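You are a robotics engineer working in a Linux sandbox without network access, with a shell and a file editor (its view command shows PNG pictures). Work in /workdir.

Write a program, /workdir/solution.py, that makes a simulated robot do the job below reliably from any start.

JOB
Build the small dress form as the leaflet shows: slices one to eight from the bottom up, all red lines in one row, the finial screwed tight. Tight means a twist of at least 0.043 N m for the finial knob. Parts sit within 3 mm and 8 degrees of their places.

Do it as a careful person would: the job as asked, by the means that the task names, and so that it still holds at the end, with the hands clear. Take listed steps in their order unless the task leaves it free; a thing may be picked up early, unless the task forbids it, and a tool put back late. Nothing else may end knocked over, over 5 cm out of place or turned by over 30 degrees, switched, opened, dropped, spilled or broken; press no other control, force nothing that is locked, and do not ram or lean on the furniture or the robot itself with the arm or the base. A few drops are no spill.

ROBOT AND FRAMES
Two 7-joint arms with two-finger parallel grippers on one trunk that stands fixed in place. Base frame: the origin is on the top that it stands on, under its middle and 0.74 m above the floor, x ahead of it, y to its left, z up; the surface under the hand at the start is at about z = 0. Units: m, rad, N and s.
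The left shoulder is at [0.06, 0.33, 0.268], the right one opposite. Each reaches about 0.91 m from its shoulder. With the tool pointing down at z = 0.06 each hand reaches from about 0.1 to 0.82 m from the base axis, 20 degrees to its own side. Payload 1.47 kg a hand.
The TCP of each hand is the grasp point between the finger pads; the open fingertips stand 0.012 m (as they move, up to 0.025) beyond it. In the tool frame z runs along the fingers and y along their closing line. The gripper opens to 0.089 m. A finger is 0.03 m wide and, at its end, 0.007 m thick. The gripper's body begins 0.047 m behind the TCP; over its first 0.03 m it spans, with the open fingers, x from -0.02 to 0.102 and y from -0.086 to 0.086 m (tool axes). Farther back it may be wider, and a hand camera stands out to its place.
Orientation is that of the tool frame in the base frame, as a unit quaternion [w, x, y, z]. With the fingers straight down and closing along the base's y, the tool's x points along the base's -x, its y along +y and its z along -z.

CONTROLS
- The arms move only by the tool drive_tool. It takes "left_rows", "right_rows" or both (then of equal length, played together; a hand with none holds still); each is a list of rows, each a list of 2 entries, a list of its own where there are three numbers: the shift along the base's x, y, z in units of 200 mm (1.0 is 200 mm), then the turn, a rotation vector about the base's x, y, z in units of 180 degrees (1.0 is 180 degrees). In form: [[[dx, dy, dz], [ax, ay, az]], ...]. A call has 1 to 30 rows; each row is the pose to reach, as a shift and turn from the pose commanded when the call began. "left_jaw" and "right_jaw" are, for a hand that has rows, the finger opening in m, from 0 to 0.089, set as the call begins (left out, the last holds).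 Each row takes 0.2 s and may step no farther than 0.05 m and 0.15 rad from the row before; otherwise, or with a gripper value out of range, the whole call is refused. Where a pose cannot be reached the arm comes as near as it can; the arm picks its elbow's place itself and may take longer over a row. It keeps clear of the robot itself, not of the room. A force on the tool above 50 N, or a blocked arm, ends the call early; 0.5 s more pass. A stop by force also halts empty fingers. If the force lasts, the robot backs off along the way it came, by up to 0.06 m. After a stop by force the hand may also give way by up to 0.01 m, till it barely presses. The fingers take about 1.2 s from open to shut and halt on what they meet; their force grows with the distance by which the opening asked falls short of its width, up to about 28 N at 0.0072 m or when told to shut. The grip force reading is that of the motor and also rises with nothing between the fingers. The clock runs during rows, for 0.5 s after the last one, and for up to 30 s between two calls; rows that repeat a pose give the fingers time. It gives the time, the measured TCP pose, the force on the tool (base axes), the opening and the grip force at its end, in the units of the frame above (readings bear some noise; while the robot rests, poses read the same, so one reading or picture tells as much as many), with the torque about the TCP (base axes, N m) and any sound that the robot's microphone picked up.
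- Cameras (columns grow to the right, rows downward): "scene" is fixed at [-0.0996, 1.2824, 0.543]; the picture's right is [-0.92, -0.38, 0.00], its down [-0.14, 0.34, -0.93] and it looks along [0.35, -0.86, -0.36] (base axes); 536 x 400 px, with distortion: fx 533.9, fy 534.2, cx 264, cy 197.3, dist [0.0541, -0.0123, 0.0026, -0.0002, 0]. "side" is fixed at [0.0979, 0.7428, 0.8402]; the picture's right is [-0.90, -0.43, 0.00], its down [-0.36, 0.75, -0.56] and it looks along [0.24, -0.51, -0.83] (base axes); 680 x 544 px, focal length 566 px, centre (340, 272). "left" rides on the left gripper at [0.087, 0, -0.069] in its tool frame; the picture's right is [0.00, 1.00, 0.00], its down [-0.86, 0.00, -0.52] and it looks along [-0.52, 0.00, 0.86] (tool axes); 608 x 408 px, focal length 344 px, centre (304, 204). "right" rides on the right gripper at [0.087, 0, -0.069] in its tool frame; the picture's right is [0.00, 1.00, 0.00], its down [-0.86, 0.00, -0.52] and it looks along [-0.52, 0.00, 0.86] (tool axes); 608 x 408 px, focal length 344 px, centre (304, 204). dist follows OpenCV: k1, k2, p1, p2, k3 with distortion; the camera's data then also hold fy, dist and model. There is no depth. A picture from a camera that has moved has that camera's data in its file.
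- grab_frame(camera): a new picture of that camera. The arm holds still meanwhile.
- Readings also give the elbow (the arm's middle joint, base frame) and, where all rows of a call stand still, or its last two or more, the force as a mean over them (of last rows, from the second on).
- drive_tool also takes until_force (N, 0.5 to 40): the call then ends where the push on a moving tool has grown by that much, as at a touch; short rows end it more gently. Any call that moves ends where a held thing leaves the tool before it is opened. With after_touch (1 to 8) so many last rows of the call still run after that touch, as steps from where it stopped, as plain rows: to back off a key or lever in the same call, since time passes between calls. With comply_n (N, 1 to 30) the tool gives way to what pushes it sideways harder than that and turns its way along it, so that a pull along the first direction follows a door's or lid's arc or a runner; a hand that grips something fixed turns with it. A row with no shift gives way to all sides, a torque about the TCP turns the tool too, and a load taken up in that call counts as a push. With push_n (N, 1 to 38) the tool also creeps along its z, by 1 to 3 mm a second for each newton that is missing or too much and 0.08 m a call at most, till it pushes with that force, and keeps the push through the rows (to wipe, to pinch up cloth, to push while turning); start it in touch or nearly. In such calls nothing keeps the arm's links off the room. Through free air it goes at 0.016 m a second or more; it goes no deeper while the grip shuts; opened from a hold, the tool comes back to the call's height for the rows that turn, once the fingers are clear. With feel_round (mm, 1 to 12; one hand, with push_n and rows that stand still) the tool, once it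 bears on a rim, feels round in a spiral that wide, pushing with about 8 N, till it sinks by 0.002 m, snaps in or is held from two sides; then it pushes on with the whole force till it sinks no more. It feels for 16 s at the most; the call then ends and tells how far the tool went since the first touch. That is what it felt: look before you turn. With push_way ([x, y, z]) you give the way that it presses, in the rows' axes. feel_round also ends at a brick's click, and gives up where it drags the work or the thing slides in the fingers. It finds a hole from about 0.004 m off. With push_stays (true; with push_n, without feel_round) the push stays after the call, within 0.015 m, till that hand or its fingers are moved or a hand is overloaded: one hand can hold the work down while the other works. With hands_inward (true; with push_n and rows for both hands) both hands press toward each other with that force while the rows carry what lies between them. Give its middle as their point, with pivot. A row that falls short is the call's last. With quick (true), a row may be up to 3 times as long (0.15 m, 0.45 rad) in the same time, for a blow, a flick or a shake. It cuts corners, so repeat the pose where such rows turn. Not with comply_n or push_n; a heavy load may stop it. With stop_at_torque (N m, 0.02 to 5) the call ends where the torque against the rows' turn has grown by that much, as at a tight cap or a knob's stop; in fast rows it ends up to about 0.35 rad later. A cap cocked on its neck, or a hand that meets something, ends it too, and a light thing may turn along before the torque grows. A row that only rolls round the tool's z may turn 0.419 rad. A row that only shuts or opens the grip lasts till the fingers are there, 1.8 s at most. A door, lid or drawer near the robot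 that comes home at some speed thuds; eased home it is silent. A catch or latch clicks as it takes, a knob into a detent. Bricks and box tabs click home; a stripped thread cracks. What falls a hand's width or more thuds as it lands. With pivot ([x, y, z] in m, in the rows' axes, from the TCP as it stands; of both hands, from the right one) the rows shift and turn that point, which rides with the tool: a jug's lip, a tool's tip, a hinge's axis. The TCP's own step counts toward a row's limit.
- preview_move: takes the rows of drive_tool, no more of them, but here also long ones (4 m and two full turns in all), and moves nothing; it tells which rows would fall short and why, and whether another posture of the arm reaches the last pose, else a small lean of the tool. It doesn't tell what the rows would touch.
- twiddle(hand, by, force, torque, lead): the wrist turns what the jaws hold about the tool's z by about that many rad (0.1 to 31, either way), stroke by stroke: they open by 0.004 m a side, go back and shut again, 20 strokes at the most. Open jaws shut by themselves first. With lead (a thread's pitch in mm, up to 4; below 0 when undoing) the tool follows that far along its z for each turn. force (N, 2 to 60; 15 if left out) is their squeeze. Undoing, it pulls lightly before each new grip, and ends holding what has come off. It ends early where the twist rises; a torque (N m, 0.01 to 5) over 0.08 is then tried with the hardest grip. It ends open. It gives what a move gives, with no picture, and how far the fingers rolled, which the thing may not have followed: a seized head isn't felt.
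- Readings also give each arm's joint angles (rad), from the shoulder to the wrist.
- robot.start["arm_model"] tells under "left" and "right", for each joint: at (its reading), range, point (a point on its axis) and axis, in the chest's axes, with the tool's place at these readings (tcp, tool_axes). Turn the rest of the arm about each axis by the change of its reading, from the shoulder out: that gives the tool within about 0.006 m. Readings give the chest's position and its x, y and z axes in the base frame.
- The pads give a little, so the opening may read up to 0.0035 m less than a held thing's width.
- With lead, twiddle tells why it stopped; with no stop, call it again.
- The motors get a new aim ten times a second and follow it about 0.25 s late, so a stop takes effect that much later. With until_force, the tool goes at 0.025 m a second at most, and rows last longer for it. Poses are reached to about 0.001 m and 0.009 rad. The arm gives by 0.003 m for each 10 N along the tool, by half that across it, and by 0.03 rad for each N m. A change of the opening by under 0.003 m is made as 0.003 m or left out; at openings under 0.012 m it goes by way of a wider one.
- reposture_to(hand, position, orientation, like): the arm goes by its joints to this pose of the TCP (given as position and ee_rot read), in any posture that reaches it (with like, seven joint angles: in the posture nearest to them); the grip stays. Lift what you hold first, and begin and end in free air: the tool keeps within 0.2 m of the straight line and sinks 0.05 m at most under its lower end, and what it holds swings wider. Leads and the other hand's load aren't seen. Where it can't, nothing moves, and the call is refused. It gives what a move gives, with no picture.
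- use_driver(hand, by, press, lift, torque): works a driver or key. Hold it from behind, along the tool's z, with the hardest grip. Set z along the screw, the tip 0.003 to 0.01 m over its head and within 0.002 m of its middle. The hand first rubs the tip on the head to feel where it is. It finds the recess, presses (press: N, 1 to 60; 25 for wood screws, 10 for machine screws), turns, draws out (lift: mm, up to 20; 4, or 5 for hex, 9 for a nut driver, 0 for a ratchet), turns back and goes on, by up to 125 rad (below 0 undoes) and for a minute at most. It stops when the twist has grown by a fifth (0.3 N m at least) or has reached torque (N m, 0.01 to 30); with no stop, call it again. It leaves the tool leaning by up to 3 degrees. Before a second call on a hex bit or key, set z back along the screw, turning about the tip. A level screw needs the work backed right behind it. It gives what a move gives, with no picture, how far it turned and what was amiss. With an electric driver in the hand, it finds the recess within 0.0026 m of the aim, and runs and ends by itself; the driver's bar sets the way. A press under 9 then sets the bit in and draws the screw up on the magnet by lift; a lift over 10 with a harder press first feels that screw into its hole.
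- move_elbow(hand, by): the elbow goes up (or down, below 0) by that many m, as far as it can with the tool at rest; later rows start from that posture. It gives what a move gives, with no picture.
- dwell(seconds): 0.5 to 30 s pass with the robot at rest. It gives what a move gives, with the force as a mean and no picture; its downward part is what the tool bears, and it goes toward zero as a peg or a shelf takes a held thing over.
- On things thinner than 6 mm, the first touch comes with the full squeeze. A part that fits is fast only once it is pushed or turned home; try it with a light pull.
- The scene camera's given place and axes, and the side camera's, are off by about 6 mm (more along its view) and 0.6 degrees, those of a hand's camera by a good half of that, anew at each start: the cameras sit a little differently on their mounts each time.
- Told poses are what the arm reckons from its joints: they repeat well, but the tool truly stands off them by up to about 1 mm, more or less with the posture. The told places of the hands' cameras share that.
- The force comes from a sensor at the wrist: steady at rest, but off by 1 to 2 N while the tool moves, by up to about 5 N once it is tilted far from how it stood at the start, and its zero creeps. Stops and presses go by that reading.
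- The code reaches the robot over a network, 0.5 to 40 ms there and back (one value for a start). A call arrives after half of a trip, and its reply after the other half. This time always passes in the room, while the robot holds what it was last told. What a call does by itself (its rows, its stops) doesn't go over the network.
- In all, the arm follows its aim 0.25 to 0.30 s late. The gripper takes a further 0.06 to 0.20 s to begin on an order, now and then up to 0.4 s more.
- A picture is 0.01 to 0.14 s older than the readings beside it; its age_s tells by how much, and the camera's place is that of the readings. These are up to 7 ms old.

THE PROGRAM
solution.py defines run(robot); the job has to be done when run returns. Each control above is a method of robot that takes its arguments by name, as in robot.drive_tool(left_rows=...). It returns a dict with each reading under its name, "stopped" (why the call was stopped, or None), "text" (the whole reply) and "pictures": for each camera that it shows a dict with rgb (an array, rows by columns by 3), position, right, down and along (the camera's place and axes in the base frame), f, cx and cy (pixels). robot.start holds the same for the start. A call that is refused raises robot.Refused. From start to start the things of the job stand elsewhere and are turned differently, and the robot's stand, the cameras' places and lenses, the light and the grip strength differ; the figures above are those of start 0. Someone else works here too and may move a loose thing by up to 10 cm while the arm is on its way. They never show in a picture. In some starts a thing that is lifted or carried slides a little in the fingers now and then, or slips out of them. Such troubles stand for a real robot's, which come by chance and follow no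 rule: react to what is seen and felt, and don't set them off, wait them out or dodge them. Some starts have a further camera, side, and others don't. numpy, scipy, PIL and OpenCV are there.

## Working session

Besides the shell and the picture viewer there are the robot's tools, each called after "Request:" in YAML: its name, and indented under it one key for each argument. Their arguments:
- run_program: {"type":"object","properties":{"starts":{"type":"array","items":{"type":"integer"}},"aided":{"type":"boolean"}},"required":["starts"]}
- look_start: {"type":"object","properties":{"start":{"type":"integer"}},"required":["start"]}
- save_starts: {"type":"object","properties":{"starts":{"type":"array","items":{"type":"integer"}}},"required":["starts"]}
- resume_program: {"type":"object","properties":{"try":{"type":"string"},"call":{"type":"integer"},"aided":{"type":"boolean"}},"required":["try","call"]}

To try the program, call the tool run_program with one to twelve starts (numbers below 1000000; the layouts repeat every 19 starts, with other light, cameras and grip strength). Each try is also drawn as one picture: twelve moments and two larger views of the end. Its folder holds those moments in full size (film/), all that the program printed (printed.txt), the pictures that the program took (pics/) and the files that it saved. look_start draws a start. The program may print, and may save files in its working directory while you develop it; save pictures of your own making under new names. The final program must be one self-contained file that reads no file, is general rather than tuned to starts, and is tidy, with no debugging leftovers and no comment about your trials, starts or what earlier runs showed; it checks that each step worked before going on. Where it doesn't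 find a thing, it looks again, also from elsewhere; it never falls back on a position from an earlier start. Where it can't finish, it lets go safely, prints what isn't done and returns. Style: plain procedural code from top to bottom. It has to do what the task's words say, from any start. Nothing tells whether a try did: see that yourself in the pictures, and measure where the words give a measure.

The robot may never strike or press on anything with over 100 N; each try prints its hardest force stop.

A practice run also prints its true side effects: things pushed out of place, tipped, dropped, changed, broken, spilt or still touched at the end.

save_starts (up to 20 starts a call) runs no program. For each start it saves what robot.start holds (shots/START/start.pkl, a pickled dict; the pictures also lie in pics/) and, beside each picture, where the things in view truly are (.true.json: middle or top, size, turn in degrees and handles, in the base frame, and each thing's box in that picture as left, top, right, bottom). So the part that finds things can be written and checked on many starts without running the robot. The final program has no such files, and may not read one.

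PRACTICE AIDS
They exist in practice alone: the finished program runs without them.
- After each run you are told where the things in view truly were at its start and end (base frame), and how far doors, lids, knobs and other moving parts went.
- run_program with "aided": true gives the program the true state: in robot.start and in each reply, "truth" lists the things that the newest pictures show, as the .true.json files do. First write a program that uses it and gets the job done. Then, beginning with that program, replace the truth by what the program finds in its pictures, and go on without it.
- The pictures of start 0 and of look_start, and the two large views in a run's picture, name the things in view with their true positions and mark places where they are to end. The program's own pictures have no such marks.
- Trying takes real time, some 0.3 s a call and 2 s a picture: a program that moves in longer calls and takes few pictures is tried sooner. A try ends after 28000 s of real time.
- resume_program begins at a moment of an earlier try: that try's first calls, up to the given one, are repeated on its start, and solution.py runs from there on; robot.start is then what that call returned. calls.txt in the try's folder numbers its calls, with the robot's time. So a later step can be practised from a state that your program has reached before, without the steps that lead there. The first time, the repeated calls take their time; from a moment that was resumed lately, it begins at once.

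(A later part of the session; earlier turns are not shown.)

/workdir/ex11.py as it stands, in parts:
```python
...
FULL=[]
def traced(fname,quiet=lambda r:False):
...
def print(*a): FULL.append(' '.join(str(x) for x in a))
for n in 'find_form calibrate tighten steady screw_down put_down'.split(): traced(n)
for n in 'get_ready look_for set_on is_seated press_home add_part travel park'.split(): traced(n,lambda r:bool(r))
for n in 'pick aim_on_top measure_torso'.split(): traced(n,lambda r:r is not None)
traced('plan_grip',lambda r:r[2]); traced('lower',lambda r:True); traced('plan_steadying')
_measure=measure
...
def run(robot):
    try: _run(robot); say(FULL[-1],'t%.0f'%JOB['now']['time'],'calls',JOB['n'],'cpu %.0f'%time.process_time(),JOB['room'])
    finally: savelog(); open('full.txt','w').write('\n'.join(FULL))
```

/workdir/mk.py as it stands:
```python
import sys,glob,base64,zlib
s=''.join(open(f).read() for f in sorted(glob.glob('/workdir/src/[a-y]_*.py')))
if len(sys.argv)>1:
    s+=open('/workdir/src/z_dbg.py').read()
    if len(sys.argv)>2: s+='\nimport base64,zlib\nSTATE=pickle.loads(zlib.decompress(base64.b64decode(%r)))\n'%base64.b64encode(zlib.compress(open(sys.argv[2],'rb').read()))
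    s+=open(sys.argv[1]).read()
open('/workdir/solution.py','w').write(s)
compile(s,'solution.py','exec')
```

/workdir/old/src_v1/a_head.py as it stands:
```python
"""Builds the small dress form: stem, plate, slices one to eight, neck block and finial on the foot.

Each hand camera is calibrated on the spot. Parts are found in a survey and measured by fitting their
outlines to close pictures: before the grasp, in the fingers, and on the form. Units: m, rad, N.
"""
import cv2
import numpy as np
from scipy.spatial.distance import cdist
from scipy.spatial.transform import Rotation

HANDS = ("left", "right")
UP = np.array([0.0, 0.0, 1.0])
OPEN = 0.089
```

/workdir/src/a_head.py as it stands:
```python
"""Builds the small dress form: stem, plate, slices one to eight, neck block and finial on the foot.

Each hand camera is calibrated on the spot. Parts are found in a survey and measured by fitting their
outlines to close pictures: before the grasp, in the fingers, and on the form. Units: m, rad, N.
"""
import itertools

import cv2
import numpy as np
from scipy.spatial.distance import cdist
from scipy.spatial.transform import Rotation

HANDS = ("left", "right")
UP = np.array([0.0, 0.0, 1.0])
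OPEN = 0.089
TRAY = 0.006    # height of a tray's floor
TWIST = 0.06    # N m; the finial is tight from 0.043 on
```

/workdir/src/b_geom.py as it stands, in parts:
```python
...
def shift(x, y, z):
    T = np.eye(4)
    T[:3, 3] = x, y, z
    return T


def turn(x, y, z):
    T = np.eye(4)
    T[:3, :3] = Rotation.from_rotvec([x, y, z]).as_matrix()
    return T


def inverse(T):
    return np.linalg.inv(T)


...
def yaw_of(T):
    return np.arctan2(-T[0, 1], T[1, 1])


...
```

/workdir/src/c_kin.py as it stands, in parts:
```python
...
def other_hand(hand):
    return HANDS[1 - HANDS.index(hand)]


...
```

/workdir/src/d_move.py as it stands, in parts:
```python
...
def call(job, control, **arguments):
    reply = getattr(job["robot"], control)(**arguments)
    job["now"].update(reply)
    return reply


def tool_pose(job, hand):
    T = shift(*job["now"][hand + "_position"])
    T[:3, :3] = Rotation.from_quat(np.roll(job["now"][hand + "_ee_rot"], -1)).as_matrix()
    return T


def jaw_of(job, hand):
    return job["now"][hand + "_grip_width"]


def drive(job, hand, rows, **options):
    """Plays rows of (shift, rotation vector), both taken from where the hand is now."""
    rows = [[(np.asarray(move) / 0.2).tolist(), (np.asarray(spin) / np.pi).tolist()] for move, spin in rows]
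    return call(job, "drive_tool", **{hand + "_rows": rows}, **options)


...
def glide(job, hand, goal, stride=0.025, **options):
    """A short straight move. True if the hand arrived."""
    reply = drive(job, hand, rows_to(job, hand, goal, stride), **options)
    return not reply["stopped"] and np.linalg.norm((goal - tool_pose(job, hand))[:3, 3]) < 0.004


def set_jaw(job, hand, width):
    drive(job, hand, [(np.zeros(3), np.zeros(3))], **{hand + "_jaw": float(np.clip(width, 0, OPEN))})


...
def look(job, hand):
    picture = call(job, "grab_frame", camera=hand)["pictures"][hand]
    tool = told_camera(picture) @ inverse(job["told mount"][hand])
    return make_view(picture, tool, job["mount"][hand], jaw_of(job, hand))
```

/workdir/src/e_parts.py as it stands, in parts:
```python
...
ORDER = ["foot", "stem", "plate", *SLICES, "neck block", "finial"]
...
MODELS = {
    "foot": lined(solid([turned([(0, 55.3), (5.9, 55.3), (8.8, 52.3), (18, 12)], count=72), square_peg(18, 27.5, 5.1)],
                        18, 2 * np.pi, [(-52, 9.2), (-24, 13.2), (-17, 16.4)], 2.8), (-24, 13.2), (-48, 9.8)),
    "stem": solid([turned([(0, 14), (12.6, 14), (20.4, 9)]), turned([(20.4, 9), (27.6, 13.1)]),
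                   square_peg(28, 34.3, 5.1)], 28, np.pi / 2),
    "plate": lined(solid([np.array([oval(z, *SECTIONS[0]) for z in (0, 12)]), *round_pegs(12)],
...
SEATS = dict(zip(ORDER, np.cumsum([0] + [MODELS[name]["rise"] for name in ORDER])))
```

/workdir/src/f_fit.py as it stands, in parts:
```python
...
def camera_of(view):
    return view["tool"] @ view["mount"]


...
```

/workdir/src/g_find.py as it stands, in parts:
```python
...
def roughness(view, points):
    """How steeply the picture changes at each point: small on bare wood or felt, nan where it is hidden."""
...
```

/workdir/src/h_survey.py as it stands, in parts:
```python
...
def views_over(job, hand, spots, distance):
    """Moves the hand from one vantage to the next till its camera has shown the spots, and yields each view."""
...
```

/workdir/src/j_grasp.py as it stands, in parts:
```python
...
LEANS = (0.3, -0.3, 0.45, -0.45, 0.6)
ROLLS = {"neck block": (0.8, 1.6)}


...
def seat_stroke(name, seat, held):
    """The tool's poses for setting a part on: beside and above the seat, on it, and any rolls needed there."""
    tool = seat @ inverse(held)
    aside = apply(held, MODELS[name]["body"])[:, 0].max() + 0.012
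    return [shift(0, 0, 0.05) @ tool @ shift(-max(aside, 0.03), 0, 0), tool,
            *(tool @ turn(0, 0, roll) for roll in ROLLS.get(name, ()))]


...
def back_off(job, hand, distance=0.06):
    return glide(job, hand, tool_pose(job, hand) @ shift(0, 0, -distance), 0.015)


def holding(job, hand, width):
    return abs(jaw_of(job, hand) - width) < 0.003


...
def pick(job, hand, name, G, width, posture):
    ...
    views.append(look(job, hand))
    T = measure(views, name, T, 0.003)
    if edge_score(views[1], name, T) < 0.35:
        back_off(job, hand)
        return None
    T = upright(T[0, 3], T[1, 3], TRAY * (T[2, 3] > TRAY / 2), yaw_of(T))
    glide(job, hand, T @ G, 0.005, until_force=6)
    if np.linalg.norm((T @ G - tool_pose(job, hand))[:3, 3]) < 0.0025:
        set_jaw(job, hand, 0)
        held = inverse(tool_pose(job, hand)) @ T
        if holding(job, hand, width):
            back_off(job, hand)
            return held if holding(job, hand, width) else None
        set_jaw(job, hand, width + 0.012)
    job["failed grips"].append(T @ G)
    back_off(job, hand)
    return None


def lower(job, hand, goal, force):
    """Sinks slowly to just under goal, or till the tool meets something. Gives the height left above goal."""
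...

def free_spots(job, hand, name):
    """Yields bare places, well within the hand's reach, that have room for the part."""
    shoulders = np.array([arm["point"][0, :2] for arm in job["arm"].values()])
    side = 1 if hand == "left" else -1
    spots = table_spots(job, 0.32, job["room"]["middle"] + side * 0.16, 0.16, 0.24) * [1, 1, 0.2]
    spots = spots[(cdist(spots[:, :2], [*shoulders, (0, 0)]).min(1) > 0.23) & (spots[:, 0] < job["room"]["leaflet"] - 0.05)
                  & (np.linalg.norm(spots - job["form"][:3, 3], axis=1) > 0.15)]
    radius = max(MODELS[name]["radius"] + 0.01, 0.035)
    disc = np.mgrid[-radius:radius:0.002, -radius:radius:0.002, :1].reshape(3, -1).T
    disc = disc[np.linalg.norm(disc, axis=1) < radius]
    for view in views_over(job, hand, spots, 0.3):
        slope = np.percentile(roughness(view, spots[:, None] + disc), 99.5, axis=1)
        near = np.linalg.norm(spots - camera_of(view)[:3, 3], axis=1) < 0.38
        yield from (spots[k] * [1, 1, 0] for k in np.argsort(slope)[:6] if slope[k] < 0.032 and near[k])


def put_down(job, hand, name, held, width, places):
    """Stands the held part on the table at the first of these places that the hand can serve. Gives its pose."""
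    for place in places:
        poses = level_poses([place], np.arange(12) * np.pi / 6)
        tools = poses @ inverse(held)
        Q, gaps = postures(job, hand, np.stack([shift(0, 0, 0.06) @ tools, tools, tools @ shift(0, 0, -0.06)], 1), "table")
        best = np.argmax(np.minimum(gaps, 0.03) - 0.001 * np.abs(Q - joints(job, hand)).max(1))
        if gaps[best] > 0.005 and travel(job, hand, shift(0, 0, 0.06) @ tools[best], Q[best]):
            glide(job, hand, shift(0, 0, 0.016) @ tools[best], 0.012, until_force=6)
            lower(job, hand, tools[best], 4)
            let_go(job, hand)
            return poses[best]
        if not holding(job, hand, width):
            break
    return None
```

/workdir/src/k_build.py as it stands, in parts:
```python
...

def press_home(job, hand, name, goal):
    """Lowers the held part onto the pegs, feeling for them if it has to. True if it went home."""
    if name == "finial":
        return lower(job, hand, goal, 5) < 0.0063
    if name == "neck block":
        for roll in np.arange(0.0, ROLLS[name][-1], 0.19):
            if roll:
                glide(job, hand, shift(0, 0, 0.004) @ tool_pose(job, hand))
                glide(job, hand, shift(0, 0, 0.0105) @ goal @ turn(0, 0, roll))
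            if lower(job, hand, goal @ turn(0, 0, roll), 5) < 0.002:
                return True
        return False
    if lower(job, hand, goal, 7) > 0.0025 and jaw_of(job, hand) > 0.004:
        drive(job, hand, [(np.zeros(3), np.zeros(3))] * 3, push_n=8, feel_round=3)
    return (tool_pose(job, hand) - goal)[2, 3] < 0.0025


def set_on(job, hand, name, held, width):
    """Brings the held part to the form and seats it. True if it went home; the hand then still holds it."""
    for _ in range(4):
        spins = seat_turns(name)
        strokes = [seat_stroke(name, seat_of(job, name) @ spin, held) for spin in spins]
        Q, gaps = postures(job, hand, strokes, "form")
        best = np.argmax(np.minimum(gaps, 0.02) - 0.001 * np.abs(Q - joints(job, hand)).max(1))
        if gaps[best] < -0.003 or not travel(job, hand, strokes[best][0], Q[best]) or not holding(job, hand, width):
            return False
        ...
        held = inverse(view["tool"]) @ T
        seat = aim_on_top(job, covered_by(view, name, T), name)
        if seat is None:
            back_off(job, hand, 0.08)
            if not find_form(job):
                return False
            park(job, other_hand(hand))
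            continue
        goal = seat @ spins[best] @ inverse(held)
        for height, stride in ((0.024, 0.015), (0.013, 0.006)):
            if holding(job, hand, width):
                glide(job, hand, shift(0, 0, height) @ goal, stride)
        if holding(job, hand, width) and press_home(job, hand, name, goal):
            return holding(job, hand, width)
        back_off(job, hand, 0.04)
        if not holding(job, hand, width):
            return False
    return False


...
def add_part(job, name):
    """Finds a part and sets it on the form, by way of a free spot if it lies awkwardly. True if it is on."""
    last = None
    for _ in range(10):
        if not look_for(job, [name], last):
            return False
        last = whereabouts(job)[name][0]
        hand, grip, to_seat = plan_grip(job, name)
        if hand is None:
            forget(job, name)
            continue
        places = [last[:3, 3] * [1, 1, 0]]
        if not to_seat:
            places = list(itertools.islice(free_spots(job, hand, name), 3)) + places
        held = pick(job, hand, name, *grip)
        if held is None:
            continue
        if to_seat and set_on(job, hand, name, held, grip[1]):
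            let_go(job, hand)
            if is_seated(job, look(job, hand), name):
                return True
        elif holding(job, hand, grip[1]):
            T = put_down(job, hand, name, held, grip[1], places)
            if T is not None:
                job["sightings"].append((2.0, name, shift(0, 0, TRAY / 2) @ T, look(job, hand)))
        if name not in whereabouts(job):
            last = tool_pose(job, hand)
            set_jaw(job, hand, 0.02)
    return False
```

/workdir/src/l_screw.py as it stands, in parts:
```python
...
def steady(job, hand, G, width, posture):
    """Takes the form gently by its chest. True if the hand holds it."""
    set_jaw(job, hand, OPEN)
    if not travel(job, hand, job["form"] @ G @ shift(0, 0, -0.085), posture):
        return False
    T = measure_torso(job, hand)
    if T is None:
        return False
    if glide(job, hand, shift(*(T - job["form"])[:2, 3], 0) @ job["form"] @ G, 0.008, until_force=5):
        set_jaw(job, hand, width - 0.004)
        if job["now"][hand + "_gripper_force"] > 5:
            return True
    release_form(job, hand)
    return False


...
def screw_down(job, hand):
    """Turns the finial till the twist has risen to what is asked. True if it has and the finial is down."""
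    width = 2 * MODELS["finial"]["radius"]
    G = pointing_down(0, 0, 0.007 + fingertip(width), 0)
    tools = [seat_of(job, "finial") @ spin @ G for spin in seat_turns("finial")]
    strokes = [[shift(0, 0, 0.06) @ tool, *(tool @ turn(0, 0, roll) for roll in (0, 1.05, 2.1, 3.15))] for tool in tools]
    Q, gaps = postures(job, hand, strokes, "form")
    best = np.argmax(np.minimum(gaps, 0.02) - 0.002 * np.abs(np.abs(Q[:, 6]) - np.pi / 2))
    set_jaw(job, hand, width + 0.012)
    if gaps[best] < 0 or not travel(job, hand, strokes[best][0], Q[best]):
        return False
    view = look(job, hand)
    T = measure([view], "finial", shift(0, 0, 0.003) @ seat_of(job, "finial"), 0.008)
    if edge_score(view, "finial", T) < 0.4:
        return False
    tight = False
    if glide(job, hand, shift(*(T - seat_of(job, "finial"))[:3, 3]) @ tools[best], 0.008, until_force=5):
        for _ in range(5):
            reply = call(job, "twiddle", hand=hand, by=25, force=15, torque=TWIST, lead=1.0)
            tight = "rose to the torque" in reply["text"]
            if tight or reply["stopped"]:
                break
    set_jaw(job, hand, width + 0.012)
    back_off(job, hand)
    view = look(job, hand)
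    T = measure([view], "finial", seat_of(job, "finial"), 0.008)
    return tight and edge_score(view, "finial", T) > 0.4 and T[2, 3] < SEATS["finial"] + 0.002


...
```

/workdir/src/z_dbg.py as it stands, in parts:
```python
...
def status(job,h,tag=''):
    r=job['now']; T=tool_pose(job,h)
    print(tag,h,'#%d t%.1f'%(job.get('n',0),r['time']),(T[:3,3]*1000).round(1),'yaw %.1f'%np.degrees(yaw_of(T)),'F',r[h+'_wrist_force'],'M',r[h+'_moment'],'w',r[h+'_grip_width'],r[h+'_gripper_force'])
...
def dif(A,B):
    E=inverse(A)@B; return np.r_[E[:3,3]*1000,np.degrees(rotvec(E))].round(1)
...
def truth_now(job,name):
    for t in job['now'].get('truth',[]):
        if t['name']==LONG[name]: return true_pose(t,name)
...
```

```bash
cd /workdir && python3 - <<'EOF'
p='src/j_grasp.py'; s=open(p).read()
old=s[s.index('def free_spots'):s.index('def put_down')]
new='''def free_spots(job, hand, name):
    """A few bare places, well within the hand's reach, that have room for the part; the roomiest first."""
    room, step = job["room"], 0.0025
    grid = np.stack(np.mgrid[0.05:0.6:step, room["middle"] - 0.55:room["middle"] + 0.45:step, 0.004:0.005], 3)[:, :, 0]
    spots = grid.reshape(-1, 3)
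    away = cdist(spots[:, :2], [job["arm"][hand]["point"][0, :2], job["arm"][other_hand(hand)]["point"][0, :2],
                                (0.05, 0), job["form"][:2, 3]])
    aside = spots[:, 1] - room["middle"]
    handy = np.all(away > [0.22, 0.22, 0.16, 0.15], axis=1) & (away[:, 0] < 0.55) & (aside < 0.37) \\
        & ((spots[:, 0] < room["leaflet"] - 0.05) | (np.abs(aside) > 0.33)) & (spots[:, 0] < room["leaflet"] + 0.08)
    for view in views_over(job, hand, spots[handy][::97], 0.33):
        bare = (roughness(view, grid) < 0.04).astype(np.uint8)
        space = cv2.distanceTransform(bare, cv2.DIST_L2, 5).ravel() * step
        space *= handy & (np.linalg.norm(spots - camera_of(view)[:3, 3], axis=1) < 0.4)
        fit = np.argsort(-space)[:np.sum(space > max(MODELS[name]["radius"] + 0.007, 0.035))]
        if len(fit):
            return list(spots[fit[::len(fit) // 5 + 1]] * [1, 1, 0])
    return []


'''
s=s.replace(old,new)
s=s.replace('''    return [shift(0, 0, 0.05) @ tool @ shift(-max(aside, 0.03), 0, 0), tool,
            *(tool @ turn(0, 0, roll) for roll in ROLLS.get(name, ()))]''','''    rolled = [seat @ turn(0, 0, -roll) @ inverse(held) for roll in (0.8, 1.6) if name == "neck block"]
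    return [shift(0, 0, 0.05) @ tool @ shift(-max(aside, 0.03), 0, 0), tool, *rolled]''')
s=s.replace('ROLLS = {"neck block": (0.8, 1.6)}\n','')
open(p,'w').write(s)
p='src/k_build.py'; s=open(p).read()
old=s[s.index('def press_home'):s.index('def set_on')]
new='''def press_home(job, hand, name, seat, held):
    """Lowers the held part onto the pegs, feeling for them if it has to. True if it went home."""
    goal = seat @ inverse(held)
    if name == "finial":
        return lower(job, hand, goal, 5) < 0.0063
    if name == "neck block":
        for roll in np.arange(0.0, 1.55, 0.175):
            goal = seat @ turn(0, 0, -roll) @ inverse(held)
            if roll:
                glide(job, hand, shift(0, 0, 0.003) @ tool_pose(job, hand))
                glide(job, hand, shift(0, 0, 0.0105) @ goal, 0.001)
            if lower(job, hand, goal, 5) < 0.002:
                return True
        return False
    if lower(job, hand, goal, 7) > 0.0025 and jaw_of(job, hand) > 0.004:
        drive(job, hand, [(np.zeros(3), np.zeros(3))] * 3, push_n=8, feel_round=3)
    return (tool_pose(job, hand) - goal)[2, 3] < 0.0025


'''
s=s.replace(old,new)
s=s.replace('''        goal = seat @ spins[best] @ inverse(held)
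''','''        seat = seat @ spins[best]
''').replace("glide(job, hand, shift(0, 0, height) @ goal, stride)","glide(job, hand, shift(0, 0, height) @ seat @ inverse(held), stride)").replace("press_home(job, hand, name, goal):\n            return","press_home(job, hand, name, seat, held):\n            return")
s=s.replace("list(itertools.islice(free_spots(job, hand, name), 3)) + places","free_spots(job, hand, name) + places")
open(p,'w').write(s)
p='src/a_head.py'; s=open(p).read().replace('import itertools\n\n',''); open(p,'w').write(s)
EOF
sed -n '415,425p' runs/015_start19/calls.txt | cut -c1-200
cat > ex12.py <<'EOF'

def stack(job,tag):
    call(job,'grab_frame',camera='scene'); o=[]
    for n in ORDER:
        T=truth_now(job,n)
        if T is not None: d=dif(job['form']@shift(0,0,SEATS[n]),T); o.append('%s(%.0f,%.0f,%.0f)'%(n[:2]+n[-1],d[0],d[1],d[5]))
    print(tag,' '.join(o[3:]))
def mz(job):
    call(job,'dwell',seconds=0.5); return 'Mz %.3f %.3f w %.4f %.4f'%(job['now']['left_moment'][2],job['now']['right_moment'][2],jaw_of(job,'left'),jaw_of(job,'right'))
def run(robot):
    job={**STATE,'robot':robot,'now':dict(robot.start)}
    stack(job,'before'); status(job,'right'); status(job,'left')
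    set_jaw(job,'right',0); status(job,'right'); stack(job,'full')
    for k in range(3):
        r=call(job,'twiddle',hand='left',by=25,force=15,torque=0.06,lead=1.0); print(mz(job)); stack(job,'tw')
        if 'twist' in r['text']: break
    set_jaw(job,'left',0); print(mz(job))
    for k in range(10):
        drive(job,'left',[(np.zeros(3),np.array([0,0,-0.025]))]); print(k,'%.1f'%np.degrees(yaw_of(tool_pose(job,'left'))),mz(job))
        if k%2: stack(job,'  ')
        if abs(job['now']['left_moment'][2])>0.3: break
EOF
python3 mk.py ex12.py runs/015_start19/st_finial.pkl
```

```text
415 568.8 s drive_tool
416 570.8 s drive_tool
417 572.2 s drive_tool
418 575.4 s reposture_to
419 575.4 s grab_frame
420 578.2 s drive_tool
421 643.9 s twiddle
422 705.2 s twiddle
423 727.9 s twiddle
424 728.7 s drive_tool
425 730.0 s drive_tool
```

Request:
resume_program:
  try: "015_start19"
  call: 421
  aided: true

```text
start 19: the program ran to its end; ended at 753 s after 36 calls; force stops 0; side effects: form slice6 is still touched; form slice7 is still touched; form finial is still touched; picture: runs/016_start19/film.png
truly, at the start (base frame, m): dress form foot middle [0.338, 0.162, 0.015], turned 110.0 degrees; turned stem middle [0.237, 0.002, 0.024], turned -93.0 degrees; oval plate middle [0.222, 0.323, 0.016], turned -90.0 degrees; thigh slice middle [0.325, -0.001, 0.019], turned -89.0 degrees; hip slice middle [0.395, 0.447, 0.019], turned -97.0 degrees; high hip slice middle [0.405, -0.129, 0.019], turned -84.0 degrees; waist slice middle [0.32, 0.321, 0.019], turned 41.0 degrees; midriff slice middle [0.301, -0.222, 0.013], turned 136.0 degrees; bust slice middle [0.216, 0.448, 0.019], turned -99.0 degrees; chest slice middle [0.404, -0.005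, 0.019], turned -91.0 degrees; shoulder slice middle [0.079, 0.458, 0.013], turned -35.0 degrees; neck block middle [0.327, 0.462, 0.018], turned -56.0 degrees; finial knob middle [0.216, -0.173, 0.017], turned -119.0 degrees; stem tray middle [0.32, -0.063, 0.005], turned -93.0 degrees; slice tray middle [0.307, 0.385, 0.005], turned -90.0 degrees; dress form leaflet middle [0.581, 0.117, 0.133], turned -89.0 degrees
truly, at the end (base frame, m): dress form foot middle [0.338, 0.162, 0.015], turned 110.0 degrees; turned stem middle [0.338, 0.162, 0.036], turned -70.0 degrees; oval plate middle [0.337, 0.162, 0.056], turned 109.0 degrees; thigh slice middle [0.336, 0.162, 0.071], turned 109.0 degrees; hip slice middle [0.336, 0.162, 0.089], turned 110.0 degrees; high hip slice middle [0.336, 0.162, 0.107], turned 109.0 degrees; waist slice middle [0.338, 0.163, 0.125], turned 108.0 degrees; midriff slice middle [0.341, 0.164, 0.143], turned 108.0 degrees; bust slice middle [0.344, 0.164, 0.161], turned 108.0 degrees; chest slice middle [0.344, 0.164, 0.179], turned 108.0 degrees; shoulder slice middle [0.341, 0.164, 0.197], turned 106.0 degrees; neck block middle [0.34, 0.163, 0.214], turned -88.0 degrees; finial knob middle [0.34, 0.164, 0.229], turned -89.0 degrees; dress form leaflet middle [0.581, 0.117, 0.133], turned -89.0 degrees; stem tray middle [0.32, -0.063, 0.005], turned -93.0 degrees; slice tray middle [0.307, 0.385, 0.005], turned -90.0 degrees
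before sl1(0,0,-1) sl2(0,0,-0) sl3(0,-0,-0) sl4(1,0,-0) sl5(1,-0,-1) sl6(-0,-2,-1) sl7(-0,-2,-1) sl8(0,-2,-3) nek(-0,-2,173) fil(-0,-2,55)
 right #393 t643.9 [345.  160.  167.2] yaw 110.0 F [0.3, 0.8, -1.6] M [0.23, 0.18, 0.06] w 0.0547 8.8
 left #393 t643.9 [339.4 161.5 252.6] yaw -81.1 F [0.1, 0.3, 0.1] M [-0.05, 0.0, 0.02] w 0.0328 0.0
 right #394 t644.9 [345.  160.  167.2] yaw 110.0 F [0.4, 1.0, -1.5] M [0.21, 0.17, 0.08] w 0.0544 22.3
full sl1(0,0,-1) sl2(0,0,-0) sl3(0,-0,-0) sl4(1,0,-0) sl5(1,-0,-1) sl6(-0,-2,-1) sl7(-0,-2,-1) sl8(0,-2,-3) nek(-0,-2,173) fil(-0,-2,55)
   ! 396 t707 twiddle fingers rolled: 15.708|strokes: 6
Mz 0.020 0.070 w 0.0325 0.0544
tw sl1(0,0,-1) sl2(0,0,-0) sl3(0,1,-1) sl4(1,0,-1) sl5(1,-0,-1) sl6(-0,-0,-1) sl7(-0,-2,-1) sl8(1,-3,-1) nek(1,-2,175) fil(1,-2,-119)
   ! 399 t732 twiddle fingers rolled: 1.187|strokes: 3|stopped: the twist at the wrist rose to the torque asked for
Mz 0.020 0.120 w 0.0328 0.0544
tw sl1(0,0,-1) sl2(0,0,-0) sl3(0,1,-1) sl4(1,0,-1) sl5(1,-0,-1) sl6(-0,-2,-1) sl7(-0,-2,-1) sl8(1,-2,-3) nek(-0,-2,172) fil(1,-2,172)
Mz 0.020 0.120 w 0.0216 0.0544
0 3.9 Mz 0.020 0.110 w 0.0216 0.0544
1 2.7 Mz 0.030 0.120 w 0.0216 0.0544
   sl1(0,0,-1) sl2(0,0,-0) sl3(0,1,-1) sl4(1,0,-1) sl5(1,-0,-1) sl6(-0,-2,-1) sl7(-0,-2,-1) sl8(1,-2,-3) nek(-0,-2,170) fil(1,-2,169)
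2 1.3 Mz 0.040 0.100 w 0.0216 0.0544
3 -0.3 Mz 0.060 0.100 w 0.0216 0.0544
   sl1(0,0,-1) sl2(0,0,-0) sl3(0,1,-1) sl4(1,0,-1) sl5(1,-0,-1) sl6(-0,-2,-1) sl7(-0,-2,-1) sl8(1,-2,-4) nek(-0,-2,167) fil(1,-2,166)
4 -1.6 Mz 0.060 0.110 w 0.0216 0.0544
5 -3.0 Mz 0.080 0.080 w 0.0216 0.0544
   sl1(0,0,-1) sl2(0,0,-0) sl3(0,1,-1) sl4(1,0,-1) sl5(1,-0,-2) sl6(-0,-2,-1) sl7(-0,-2,-2) sl8(1,-2,-4) nek(1,-2,164) fil(1,-2,164)
6 -4.4 Mz 0.100 0.050 w 0.0216 0.0544
7 -5.8 Mz 0.110 0.050 w 0.0216 0.0544
   sl1(0,0,-1) sl2(0,0,-0) sl3(0,1,-1) sl4(1,0,-2) sl5(1,-0,-2) sl6(-0,-2,-2) sl7(-0,-2,-2) sl8(1,-2,-4) nek(1,-2,162) fil(1,-2,162)
8 -7.2 Mz 0.110 0.030 w 0.0216 0.0544
9 -8.6 Mz 0.110 0.010 w 0.0216 0.0544
   sl1(0,0,-1) sl2(0,0,-0) sl3(0,1,-1) sl4(1,0,-2) sl5(1,-0,-2) sl6(-0,-2,-2) sl7(-0,-2,-2) sl8(1,-3,-4) nek(-0,-2,162) fil(1,-2,161)
```

```bash
cd /workdir && python3 - <<'EOF'
p='src/l_screw.py'; s=open(p).read()
s=s.replace('''        set_jaw(job, hand, width - 0.004)
        if job["now"][hand + "_gripper_force"] > 5:
            return True''','''        set_jaw(job, hand, 0)
        if holding(job, hand, width):
            return True''').replace('"""Takes the form gently by its chest.','"""Takes the form by its chest.')
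s=s.replace('''    set_jaw(job, hand, width + 0.012)
    back_off(job, hand)
    view = look(job, hand)''','''    if tight:    # the screwing has dragged the neck block to one end of its play: bring it back to the middle
        set_jaw(job, hand, 0)
        glide(job, hand, tool_pose(job, hand) @ turn(0, 0, -0.1))
    set_jaw(job, hand, width + 0.012)
    back_off(job, hand)
    view = look(job, hand)''')
open(p,'w').write(s)
p='src/a_head.py'; s=open(p).read().replace('TWIST = 0.06 ','TWIST = 0.07 '); open(p,'w').write(s)
p='ex11.py'; s=open(p).read()
s=s.replace("for n in 'find_form calibrate tighten steady screw_down put_down'.split(): traced(n)","for n in 'put_down'.split(): traced(n)\nfor n in 'find_form calibrate tighten steady screw_down'.split(): traced(n,lambda r:bool(r))")
s=s.replace("traced('plan_steadying')","traced('plan_steadying',lambda r:True)")
s=s.replace("JOB['room'])","'lower',sum('lower' in l for l in FULL),'left tool',sum('left the tool' in l for l in FULL))")
open(p,'w').write(s)
EOF
python3 mk.py ex11.py
```

```text
(no output)
```

Request:
run_program:
  starts: [22,24,25,26,28,33]
  aided: true

```text
start 22: the program ran to its end; ended at 506 s after 368 calls; force stops 0; side effects: none; picture: runs/017_start22/film.png
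truly, at the start (base frame, m): dress form foot middle [0.245, 0.164, 0.015], turned 15.0 degrees; turned stem middle [0.095, 0.008, 0.018], turned -89.0 degrees; oval plate middle [0.222, 0.323, 0.016], turned -90.0 degrees; thigh slice middle [0.25, -0.014, 0.019], turned 83.0 degrees; hip slice middle [0.395, 0.447, 0.019], turned -97.0 degrees; high hip slice middle [0.397, -0.145, 0.019], turned -87.0 degrees; waist slice middle [0.306, 0.323, 0.019], turned -93.0 degrees; midriff slice middle [0.32, -0.111, 0.019], turned 83.0 degrees; bust slice middle [0.101, 0.454, 0.013], turned 160.0 degrees; chest slice middle [0.404, -0.021, 0.019], turned -94.0 degrees; shoulder slice middle [0.306, 0.447, 0.019], turned -82.0 degrees; neck block middle [0.417, 0.311, 0.018], turned -157.0 degrees; finial knob middle [0.257, -0.106, 0.017], turned 176.0 degrees; dress form leaflet middle [0.578, 0.165, 0.133], turned -90.0 degrees; stem tray middle [0.316, -0.074, 0.005], turned -96.0 degrees; slice tray middle [0.307, 0.385, 0.005], turned -90.0 degrees
truly, at the end (base frame, m): dress form foot middle [0.333, 0.176, 0.015], turned 15.0 degrees; turned stem middle [0.333, 0.176, 0.036], turned 13.0 degrees; oval plate middle [0.333, 0.177, 0.056], turned 10.0 degrees; thigh slice middle [0.332, 0.179, 0.071], turned 10.0 degrees; hip slice middle [0.332, 0.179, 0.089], turned 9.0 degrees; high hip slice middle [0.333, 0.178, 0.107], turned 7.0 degrees; waist slice middle [0.333, 0.177, 0.125], turned 5.0 degrees; midriff slice middle [0.32, -0.111, 0.019], turned 83.0 degrees; bust slice middle [0.101, 0.454, 0.013], turned 160.0 degrees; chest slice middle [0.404, -0.021, 0.019], turned -94.0 degrees; shoulder slice middle [0.306, 0.447, 0.019], turned -82.0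 degrees; neck block middle [0.417, 0.311, 0.018], turned -157.0 degrees; finial knob middle [0.257, -0.106, 0.017], turned 176.0 degrees; yellow t-shirt middle [0.291, 0.707, 0.032], its own corners (two of the hem, then the upper outer ends) [[0.287, 0.786, 0.001], [0.295, 0.714, 0.001], [0.193, 0.658, 0.001], [0.368, 0.762, 0.001]], the middle of its top edge [0.268, 0.623, 0.005], 20% lying open; stem tray middle [0.316, -0.074, 0.005], turned -96.0 degrees; slice tray middle [0.307, 0.385, 0.005], turned -90.0 degrees
#12 t17 calibrate left -> False
#68 t79 travel right -> False
#75 t89 travel right -> False
#85 t104 plan_grip stem -> (right,([0.002 -0.000 0.058 y180 t26],0.0102,.),False)
#100 t130 put_down right stem -> [0.390 -0.383 0.000 y30 t0]
#118 t153 plan_grip plate -> (left,([-0.001 -0.002 0.041 y-90 t17],0.0316,.),False)
#133 t178 put_down left plate -> [0.328 -0.013 0.000 y-90 t0]
#223 t309 is_seated slice 4 -> False
#311 t422 travel right -> False
#335 t454 travel right -> False
#367 t501 look_for  -> False
#367 t501 add_part slice 4 -> False
Not done: these parts are not on the form: slice 4, slice 5, slice 6, slice 7, slice 8, neck block, finial t506 calls 368 cpu 35 lower 8 left tool 0

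start 24: the program ran to its end; ended at 715 s after 406 calls; force stops 0; side effects: none; picture: runs/017_start24/film.png
truly, at the start (base frame, m): dress form foot middle [0.292, 0.007, 0.015], turned -67.0 degrees; turned stem middle [0.259, -0.157, 0.024], turned -28.0 degrees; oval plate middle [0.272, 0.173, 0.016], turned -90.0 degrees; thigh slice middle [0.368, -0.158, 0.019], turned -85.0 degrees; hip slice middle [0.456, 0.191, 0.019], turned 97.0 degrees; high hip slice middle [0.457, -0.28, 0.019], turned -80.0 degrees; waist slice middle [0.356, 0.173, 0.019], turned -93.0 degrees; midriff slice middle [0.361, -0.263, 0.019], turned 84.0 degrees; bust slice middle [0.285, 0.311, 0.019], turned -49.0 degrees; chest slice middle [0.447, -0.156, 0.019], turned -87.0 degrees; shoulder slice middle [0.168, 0.271, 0.013], turned -80.0 degrees; neck block middle [0.37, 0.306, 0.018], turned -95.0 degrees; finial knob middle [0.271, -0.232, 0.017], turned 135.0 degrees; stem tray middle [0.368, -0.22, 0.005], turned -89.0 degrees; slice tray middle [0.357, 0.235, 0.005], turned -90.0 degrees; dress form leaflet middle [0.62, 0.007, 0.133], turned -89.0 degrees
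truly, at the end (base frame, m): dress form foot middle [0.292, 0.007, 0.015], turned -67.0 degrees; turned stem middle [0.293, 0.007, 0.036], turned 23.0 degrees; oval plate middle [0.294, 0.008, 0.056], turned -69.0 degrees; thigh slice middle [0.295, 0.008, 0.071], turned -69.0 degrees; hip slice middle [0.295, 0.008, 0.089], turned -68.0 degrees; high hip slice middle [0.295, 0.008, 0.107], turned -68.0 degrees; waist slice middle [0.293, 0.007, 0.124], turned -68.0 degrees; midriff slice middle [0.291, 0.006, 0.142], turned -68.0 degrees; bust slice middle [0.29, 0.005, 0.16], turned -68.0 degrees; chest slice middle [0.29, 0.005, 0.178], turned -68.0 degrees; shoulder slice middle [0.293, 0.006, 0.196], turned -70.0 degrees; neck block middle [0.294, 0.007, 0.213], turned 111.0 degrees; finial knob middle [0.294, 0.007, 0.228], turned -172.0 degrees; yellow t-shirt middle [0.341, 0.557, 0.032], its own corners (two of the hem, then the upper outer ends) [[0.337, 0.636, 0.001], [0.345, 0.564, 0.001], [0.243, 0.508, 0.001], [0.418, 0.612, 0.001]], the middle of its top edge [0.318, 0.473, 0.005], 20% lying open; stem tray middle [0.368, -0.22, 0.005], turned -89.0 degrees; slice tray middle [0.357, 0.235, 0.005], turned -90.0 degrees
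#230 t324 plan_grip slice 8 -> (left,([0.002 -0.000 0.048 y180 t26],0.0080,.),False)
#245 t347 put_down left slice 8 -> [0.325 0.206 0.000 y-60 t0]
#268 t376 pick left neck block -> None
#308 t430 press_home left neck block -> False
#338 t471 press_home left neck block -> False
The dress form is built and its finial is tight. t715 calls 406 cpu 18 lower 37 left tool 0

start 25: the program ran to its end; ended at 1071 s after 559 calls; force stops 8, the hardest at 50 N; side effects: none; picture: runs/017_start25/film.png
truly, at the start (base frame, m): dress form foot middle [0.227, 0.156, 0.015], turned 47.0 degrees; turned stem middle [0.221, -0.003, 0.024], turned -90.0 degrees; oval plate middle [0.222, 0.323, 0.016], turned -90.0 degrees; thigh slice middle [0.309, -0.003, 0.019], turned -86.0 degrees; hip slice middle [0.395, 0.447, 0.019], turned -97.0 degrees; high hip slice middle [0.392, -0.142, 0.019], turned 31.0 degrees; waist slice middle [0.306, 0.311, 0.019], turned 124.0 degrees; midriff slice middle [0.287, -0.147, 0.019], turned 63.0 degrees; bust slice middle [0.095, 0.442, 0.013], turned 151.0 degrees; chest slice middle [0.392, -0.021, 0.019], turned -76.0 degrees; shoulder slice middle [0.306, 0.447, 0.019], turned -82.0 degrees; neck block middle [0.415, 0.353, 0.018], turned 163.0 degrees; finial knob middle [0.416, -0.219, 0.011], turned 180.0 degrees; stem tray middle [0.307, -0.065, 0.005], turned -90.0 degrees; dress form leaflet middle [0.571, 0.134, 0.133], turned -87.0 degrees; slice tray middle [0.307, 0.385, 0.005], turned -90.0 degrees
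truly, at the end (base frame, m): dress form foot middle [0.227, 0.156, 0.015], turned 47.0 degrees; turned stem middle [0.227, 0.156, 0.036], turned -43.0 degrees; oval plate middle [0.226, 0.157, 0.056], turned 47.0 degrees; thigh slice middle [0.225, 0.158, 0.071], turned 47.0 degrees; hip slice middle [0.225, 0.158, 0.089], turned 47.0 degrees; high hip slice middle [0.225, 0.159, 0.107], turned 47.0 degrees; waist slice middle [0.227, 0.158, 0.124], turned 47.0 degrees; midriff slice middle [0.228, 0.156, 0.142], turned 47.0 degrees; bust slice middle [0.229, 0.155, 0.16], turned 47.0 degrees; chest slice middle [0.228, 0.154, 0.178], turned 45.0 degrees; shoulder slice middle [0.226, 0.157, 0.196], turned 43.0 degrees; neck block middle [0.226, 0.158, 0.213], turned 44.0 degrees; finial knob middle [0.226, 0.158, 0.228], turned -76.0 degrees; yellow t-shirt middle [0.291, 0.707, 0.032], its own corners (two of the hem, then the upper outer ends) [[0.287, 0.786, 0.001], [0.295, 0.714, 0.001], [0.193, 0.658, 0.001], [0.368, 0.762, 0.001]], the middle of its top edge [0.268, 0.623, 0.005], 20% lying open; slice tray middle [0.307, 0.385, 0.005], turned -90.0 degrees; stem tray middle [0.307, -0.065, 0.005], turned -90.0 degrees
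436 t895 travel right -> False
#437 t896 travel right -> False
#438 t897 travel right -> False
#439 t898 travel right -> False
#440 t899 travel right -> False
#441 t900 travel right -> False
#442 t901 travel right -> False
#443 t902 travel right -> False
#444 t903 travel right -> False
#445 t904 travel right -> False
#446 t905 travel right -> False
#447 t906 travel right -> False
#448 t907 travel right -> False
#449 t908 travel right -> False
#450 t909 travel right -> False
#451 t910 travel right -> False
#452 t911 travel right -> False
#453 t912 travel right -> False
#454 t913 travel right -> False
#455 t914 travel right -> False
#456 t915 travel right -> False
#457 t916 travel right -> False
#458 t917 travel right -> False
#459 t918 travel right -> False
#460 t919 travel right -> False
#461 t920 travel right -> False
#462 t921 travel right -> False
#463 t922 travel right -> False
#464 t923 travel right -> False
#465 t924 travel right -> False
#466 t925 travel right -> False
#467 t926 travel right -> False
#468 t927 travel right -> False
#469 t928 travel right -> False
#470 t929 travel right -> False
#471 t931 travel right -> False
#472 t932 travel right -> False
#473 t933 travel right -> False
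#474 t934 travel right -> False
#474 t934 travel right -> False
#475 t936 travel right -> False
#486 t950 travel right -> False
#487 t951 travel right -> False
#488 t952 travel right -> False
#489 t953 travel right -> False
#498 t965 travel left -> False
#499 t966 travel left -> False
#500 t967 travel left -> False
#505 t973 travel left -> False
#506 t974 travel left -> False
#507 t974 travel left -> False
#508 t976 travel left -> False
#511 t981 travel left -> False
#512 t982 travel left -> False
#513 t983 travel left -> False
#514 t985 travel left -> False
#517 t988 travel left -> False
#518 t989 travel left -> False
#519 t990 travel left -> False
#520 t991 travel left -> False
#521 t992 travel left -> False
#522 t993 travel left -> False
#523 t994 travel left -> False
#524 t995 travel left -> False
#525 t997 travel left -> False
#526 t998 travel left -> False
#527 t998 travel left -> False
#528 t1000 travel left -> False
#529 t1001 travel left -> False
#530 t1002 travel left -> False
#531 t1003 travel left -> False
#532 t1004 travel left -> False
#537 t1011 travel left -> False
#538 t1012 travel left -> False
#539 t1013 travel left -> False
#539 t1013 park left -> False
The dress form is built and its finial is tight. t1071 calls 559 cpu 36 lower 18 left tool 0

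start 26: the program ran to its end; ended at 652 s after 350 calls; force stops 0; side effects: none; picture: runs/017_start26/film.png
truly, at the start (base frame, m): dress form foot middle [0.214, 0.01, 0.015], turned 139.0 degrees; turned stem middle [0.083, -0.145, 0.018], turned 108.0 degrees; oval plate middle [0.172, 0.173, 0.016], turned -90.0 degrees; thigh slice middle [0.263, -0.159, 0.019], turned -82.0 degrees; hip slice middle [0.345, 0.297, 0.019], turned -97.0 degrees; high hip slice middle [0.172, -0.288, 0.019], turned 80.0 degrees; waist slice middle [0.256, 0.173, 0.019], turned -93.0 degrees; midriff slice middle [0.338, -0.372, 0.013], turned 153.0 degrees; bust slice middle [0.059, 0.212, 0.013], turned -79.0 degrees; chest slice middle [0.334, -0.13, 0.019], turned 93.0 degrees; shoulder slice middle [0.215, 0.295, 0.019], turned -99.0 degrees; neck block middle [0.322, 0.149, 0.018], turned 180.0 degrees; finial knob middle [0.182, -0.213, 0.017], turned -71.0 degrees; dress form leaflet middle [0.52, 0.003, 0.133], turned -90.0 degrees; stem tray middle [0.265, -0.221, 0.005], turned -86.0 degrees; slice tray middle [0.257, 0.235, 0.005], turned -90.0 degrees
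truly, at the end (base frame, m): dress form foot middle [0.271, 0.001, 0.015], turned 138.0 degrees; turned stem middle [0.271, 0.0, 0.036], turned 137.0 degrees; oval plate middle [0.27, 0.0, 0.056], turned 138.0 degrees; thigh slice middle [0.27, -0.002, 0.071], turned 138.0 degrees; hip slice middle [0.269, -0.002, 0.089], turned 138.0 degrees; high hip slice middle [0.27, -0.001, 0.107], turned 138.0 degrees; waist slice middle [0.271, 0.001, 0.124], turned 138.0 degrees; midriff slice middle [0.272, 0.002, 0.142], turned 138.0 degrees; bust slice middle [0.274, 0.003, 0.16], turned 138.0 degrees; chest slice middle [0.273, 0.003, 0.178], turned 136.0 degrees; shoulder slice middle [0.271, 0.0, 0.196], turned 134.0 degrees; neck block middle [0.27, 0.0, 0.213], turned 135.0 degrees; finial knob middle [0.27, 0.0, 0.228], turned -87.0 degrees; yellow t-shirt middle [0.241, 0.557, 0.032], its own corners (two of the hem, then the upper outer ends) [[0.237, 0.636, 0.001], [0.245, 0.564, 0.001], [0.143, 0.508, 0.001], [0.318, 0.612, 0.001]], the middle of its top edge [0.218, 0.473, 0.005], 20% lying open; stem tray middle [0.265, -0.221, 0.005], turned -86.0 degrees; slice tray middle [0.257, 0.235, 0.005], turned -90.0 degrees
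#12 t19 calibrate left -> False
#151 t213 plan_grip slice 3 -> (right,([-0.001 -0.002 0.048 y90 t26],0.0316,.),False)
#166 t236 put_down right slice 3 -> [0.415 -0.522 0.000 y120 t0]
#221 t316 plan_grip slice 6 -> (left,([-0.010 -0.000 0.048 y180 t26],0.0090,.),False)
#236 t339 put_down left slice 6 -> [0.305 0.238 0.000 y-60 t0]
The dress form is built and its finial is tight. t652 calls 350 cpu 19 lower 14 left tool 0

start 28: the program ran to its end; ended at 306 s after 234 calls; force stops 0; side effects: none; picture: runs/017_start28/film.png
truly, at the start (base frame, m): dress form foot middle [0.276, 0.216, 0.015], turned -70.0 degrees; oval plate middle [0.172, 0.373, 0.016], turned -90.0 degrees; thigh slice middle [0.272, 0.037, 0.019], turned -87.0 degrees; hip slice middle [0.346, 0.455, 0.019], turned 87.0 degrees; high hip slice middle [0.355, -0.089, 0.019], turned -82.0 degrees; waist slice middle [0.256, 0.373, 0.019], turned -93.0 degrees; midriff slice middle [0.248, -0.053, 0.019], turned 4.0 degrees; bust slice middle [0.053, 0.489, 0.013], turned -168.0 degrees; chest slice middle [0.352, 0.035, 0.019], turned -89.0 degrees; shoulder slice middle [0.217, 0.497, 0.019], turned 119.0 degrees; neck block middle [0.314, 0.373, 0.018], turned -3.0 degrees; finial knob middle [0.283, -0.137, 0.017], turned 131.0 degrees; dress form leaflet middle [0.521, 0.21, 0.133], turned -90.0 degrees; stem tray middle [0.269, -0.026, 0.005], turned -91.0 degrees; yellow t-shirt middle [0.241, 0.757, 0.032], its own corners (two of the hem, then the upper outer ends) [[0.237, 0.836, 0.001], [0.245, 0.764, 0.001], [0.143, 0.708, 0.001], [0.318, 0.812, 0.001]], the middle of its top edge [0.218, 0.673, 0.005], 20% lying open
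truly, at the end (base frame, m): dress form foot middle [0.276, 0.216, 0.015], turned -70.0 degrees; turned stem middle [0.276, 0.216, 0.036], turned 110.0 degrees; oval plate middle [0.172, 0.373, 0.016], turned -90.0 degrees; thigh slice middle [0.272, 0.037, 0.019], turned -87.0 degrees; hip slice middle [0.346, 0.455, 0.019], turned 87.0 degrees; high hip slice middle [0.355, -0.089, 0.019], turned -82.0 degrees; waist slice middle [0.256, 0.373, 0.019], turned -93.0 degrees; midriff slice middle [0.248, -0.053, 0.019], turned 4.0 degrees; bust slice middle [0.053, 0.489, 0.013], turned -168.0 degrees; chest slice middle [0.352, 0.035, 0.019], turned -89.0 degrees; shoulder slice middle [0.217, 0.497, 0.019], turned 119.0 degrees; neck block middle [0.314, 0.373, 0.018], turned -3.0 degrees; finial knob middle [0.283, -0.137, 0.017], turned 131.0 degrees; yellow t-shirt middle [0.241, 0.757, 0.032], its own corners (two of the hem, then the upper outer ends) [[0.237, 0.836, 0.001], [0.245, 0.764, 0.001], [0.143, 0.708, 0.001], [0.318, 0.812, 0.001]], the middle of its top edge [0.218, 0.673, 0.005], 20% lying open; stem tray middle [0.269, -0.026, 0.005], turned -91.0 degrees; slice tray middle [0.257, 0.435, 0.005], turned -90.0 degrees
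#6 t11 travel right -> False
#96 t128 plan_grip plate -> (left,([-0.001 0.002 0.042 y-90 t26],0.0316,.),False)
#106 t141 pick left plate -> None
#109 t145 plan_grip plate -> (left,([-0.001 0.002 0.042 y-90 t26],0.0316,.),False)
#119 t157 pick left plate -> None
#122 t162 plan_grip plate -> (left,([-0.001 0.002 0.042 y-90 t26],0.0316,.),False)
#134 t178 pick left plate -> None
#137 t183 plan_grip plate -> (left,([-0.001 0.002 0.042 y-90 t26],0.0316,.),False)
#147 t195 pick left plate -> None
#150 t199 plan_grip plate -> (left,([-0.001 0.002 0.042 y-90 t26],0.0316,.),False)
#162 t211 pick left plate -> None
#165 t217 plan_grip plate -> (left,([-0.001 0.002 0.042 y-90 t26],0.0316,.),False)
#175 t228 pick left plate -> None
#178 t232 plan_grip plate -> (left,([-0.001 0.002 0.042 y-90 t26],0.0316,.),False)
#192 t250 pick left plate -> None
#195 t255 plan_grip plate -> (left,([-0.001 0.002 0.042 y-90 t26],0.0316,.),False)
#207 t268 pick left plate -> None
#210 t273 plan_grip plate -> (left,([-0.001 0.002 0.042 y-90 t26],0.0316,.),False)
#220 t285 pick left plate -> None
#223 t290 plan_grip plate -> (left,([-0.001 0.002 0.042 y-90 t26],0.0316,.),False)
#233 t303 pick left plate -> None
#233 t303 add_part plate -> False
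Not done: these parts are not on the form: plate, slice 1, slice 2, slice 3, slice 4, slice 5, slice 6, slice 7, slice 8, neck block, finial t306 calls 234 cpu 27 lower 1 left tool 0

start 33: the program ran to its end; ended at 674 s after 359 calls; force stops 0; side effects: none; picture: runs/017_start33/film.png
truly, at the start (base frame, m): dress form foot middle [0.254, 0.015, 0.015], turned 24.0 degrees; turned stem middle [0.054, -0.158, 0.018], turned -131.0 degrees; oval plate middle [0.172, 0.173, 0.016], turned -90.0 degrees; thigh slice middle [0.277, -0.164, 0.019], turned -89.0 degrees; hip slice middle [0.345, 0.297, 0.019], turned -97.0 degrees; high hip slice middle [0.357, -0.292, 0.019], turned -84.0 degrees; waist slice middle [0.242, 0.148, 0.019], turned -90.0 degrees; midriff slice middle [0.267, -0.288, 0.019], turned -87.0 degrees; bust slice middle [0.068, 0.197, 0.013], turned 18.0 degrees; chest slice middle [0.357, -0.168, 0.019], turned -91.0 degrees; shoulder slice middle [0.201, 0.29, 0.019], turned -142.0 degrees; neck block middle [0.315, 0.182, 0.018], turned 114.0 degrees; finial knob middle [0.167, -0.203, 0.017], turned -51.0 degrees; dress form leaflet middle [0.529, -0.001, 0.133], turned -89.0 degrees; slice tray middle [0.257, 0.235, 0.005], turned -90.0 degrees; stem tray middle [0.273, -0.226, 0.005], turned -93.0 degrees
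truly, at the end (base frame, m): dress form foot middle [0.254, 0.015, 0.015], turned 24.0 degrees; turned stem middle [0.254, 0.015, 0.036], turned 23.0 degrees; oval plate middle [0.254, 0.016, 0.056], turned 22.0 degrees; thigh slice middle [0.253, 0.016, 0.071], turned 22.0 degrees; hip slice middle [0.253, 0.016, 0.089], turned 22.0 degrees; high hip slice middle [0.253, 0.015, 0.107], turned 21.0 degrees; waist slice middle [0.254, 0.013, 0.124], turned 20.0 degrees; midriff slice middle [0.255, 0.01, 0.142], turned 20.0 degrees; bust slice middle [0.255, 0.009, 0.16], turned 20.0 degrees; chest slice middle [0.255, 0.009, 0.178], turned 19.0 degrees; shoulder slice middle [0.254, 0.013, 0.196], turned 17.0 degrees; neck block middle [0.254, 0.014, 0.213], turned 108.0 degrees; finial knob middle [0.254, 0.014, 0.228], turned -62.0 degrees; stem tray middle [0.273, -0.226, 0.005], turned -93.0 degrees; slice tray middle [0.257, 0.235, 0.005], turned -90.0 degrees
#67 t85 plan_grip stem -> (right,([-0.002 0.000 0.057 y180 t17],0.0102,.),False)
#82 t110 put_down right stem -> [0.325 -0.522 0.000 y60 t0]
#157 t218 pick right slice 3 -> None
#212 t297 plan_grip slice 6 -> (left,([-0.001 -0.002 0.048 y90 t26],0.0316,.),False)
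#229 t322 put_down left slice 6 -> [0.307 0.268 0.000 y-0 t0]
#267 t387 plan_grip slice 8 -> (left,([-0.000 -0.002 0.047 y-90 t17],0.0080,.),False)
#282 t410 put_down left slice 8 -> [0.307 0.268 0.000 y-150 t0]
The dress form is built and its finial is tight. t674 calls 359 cpu 19 lower 15 left tool 0
```

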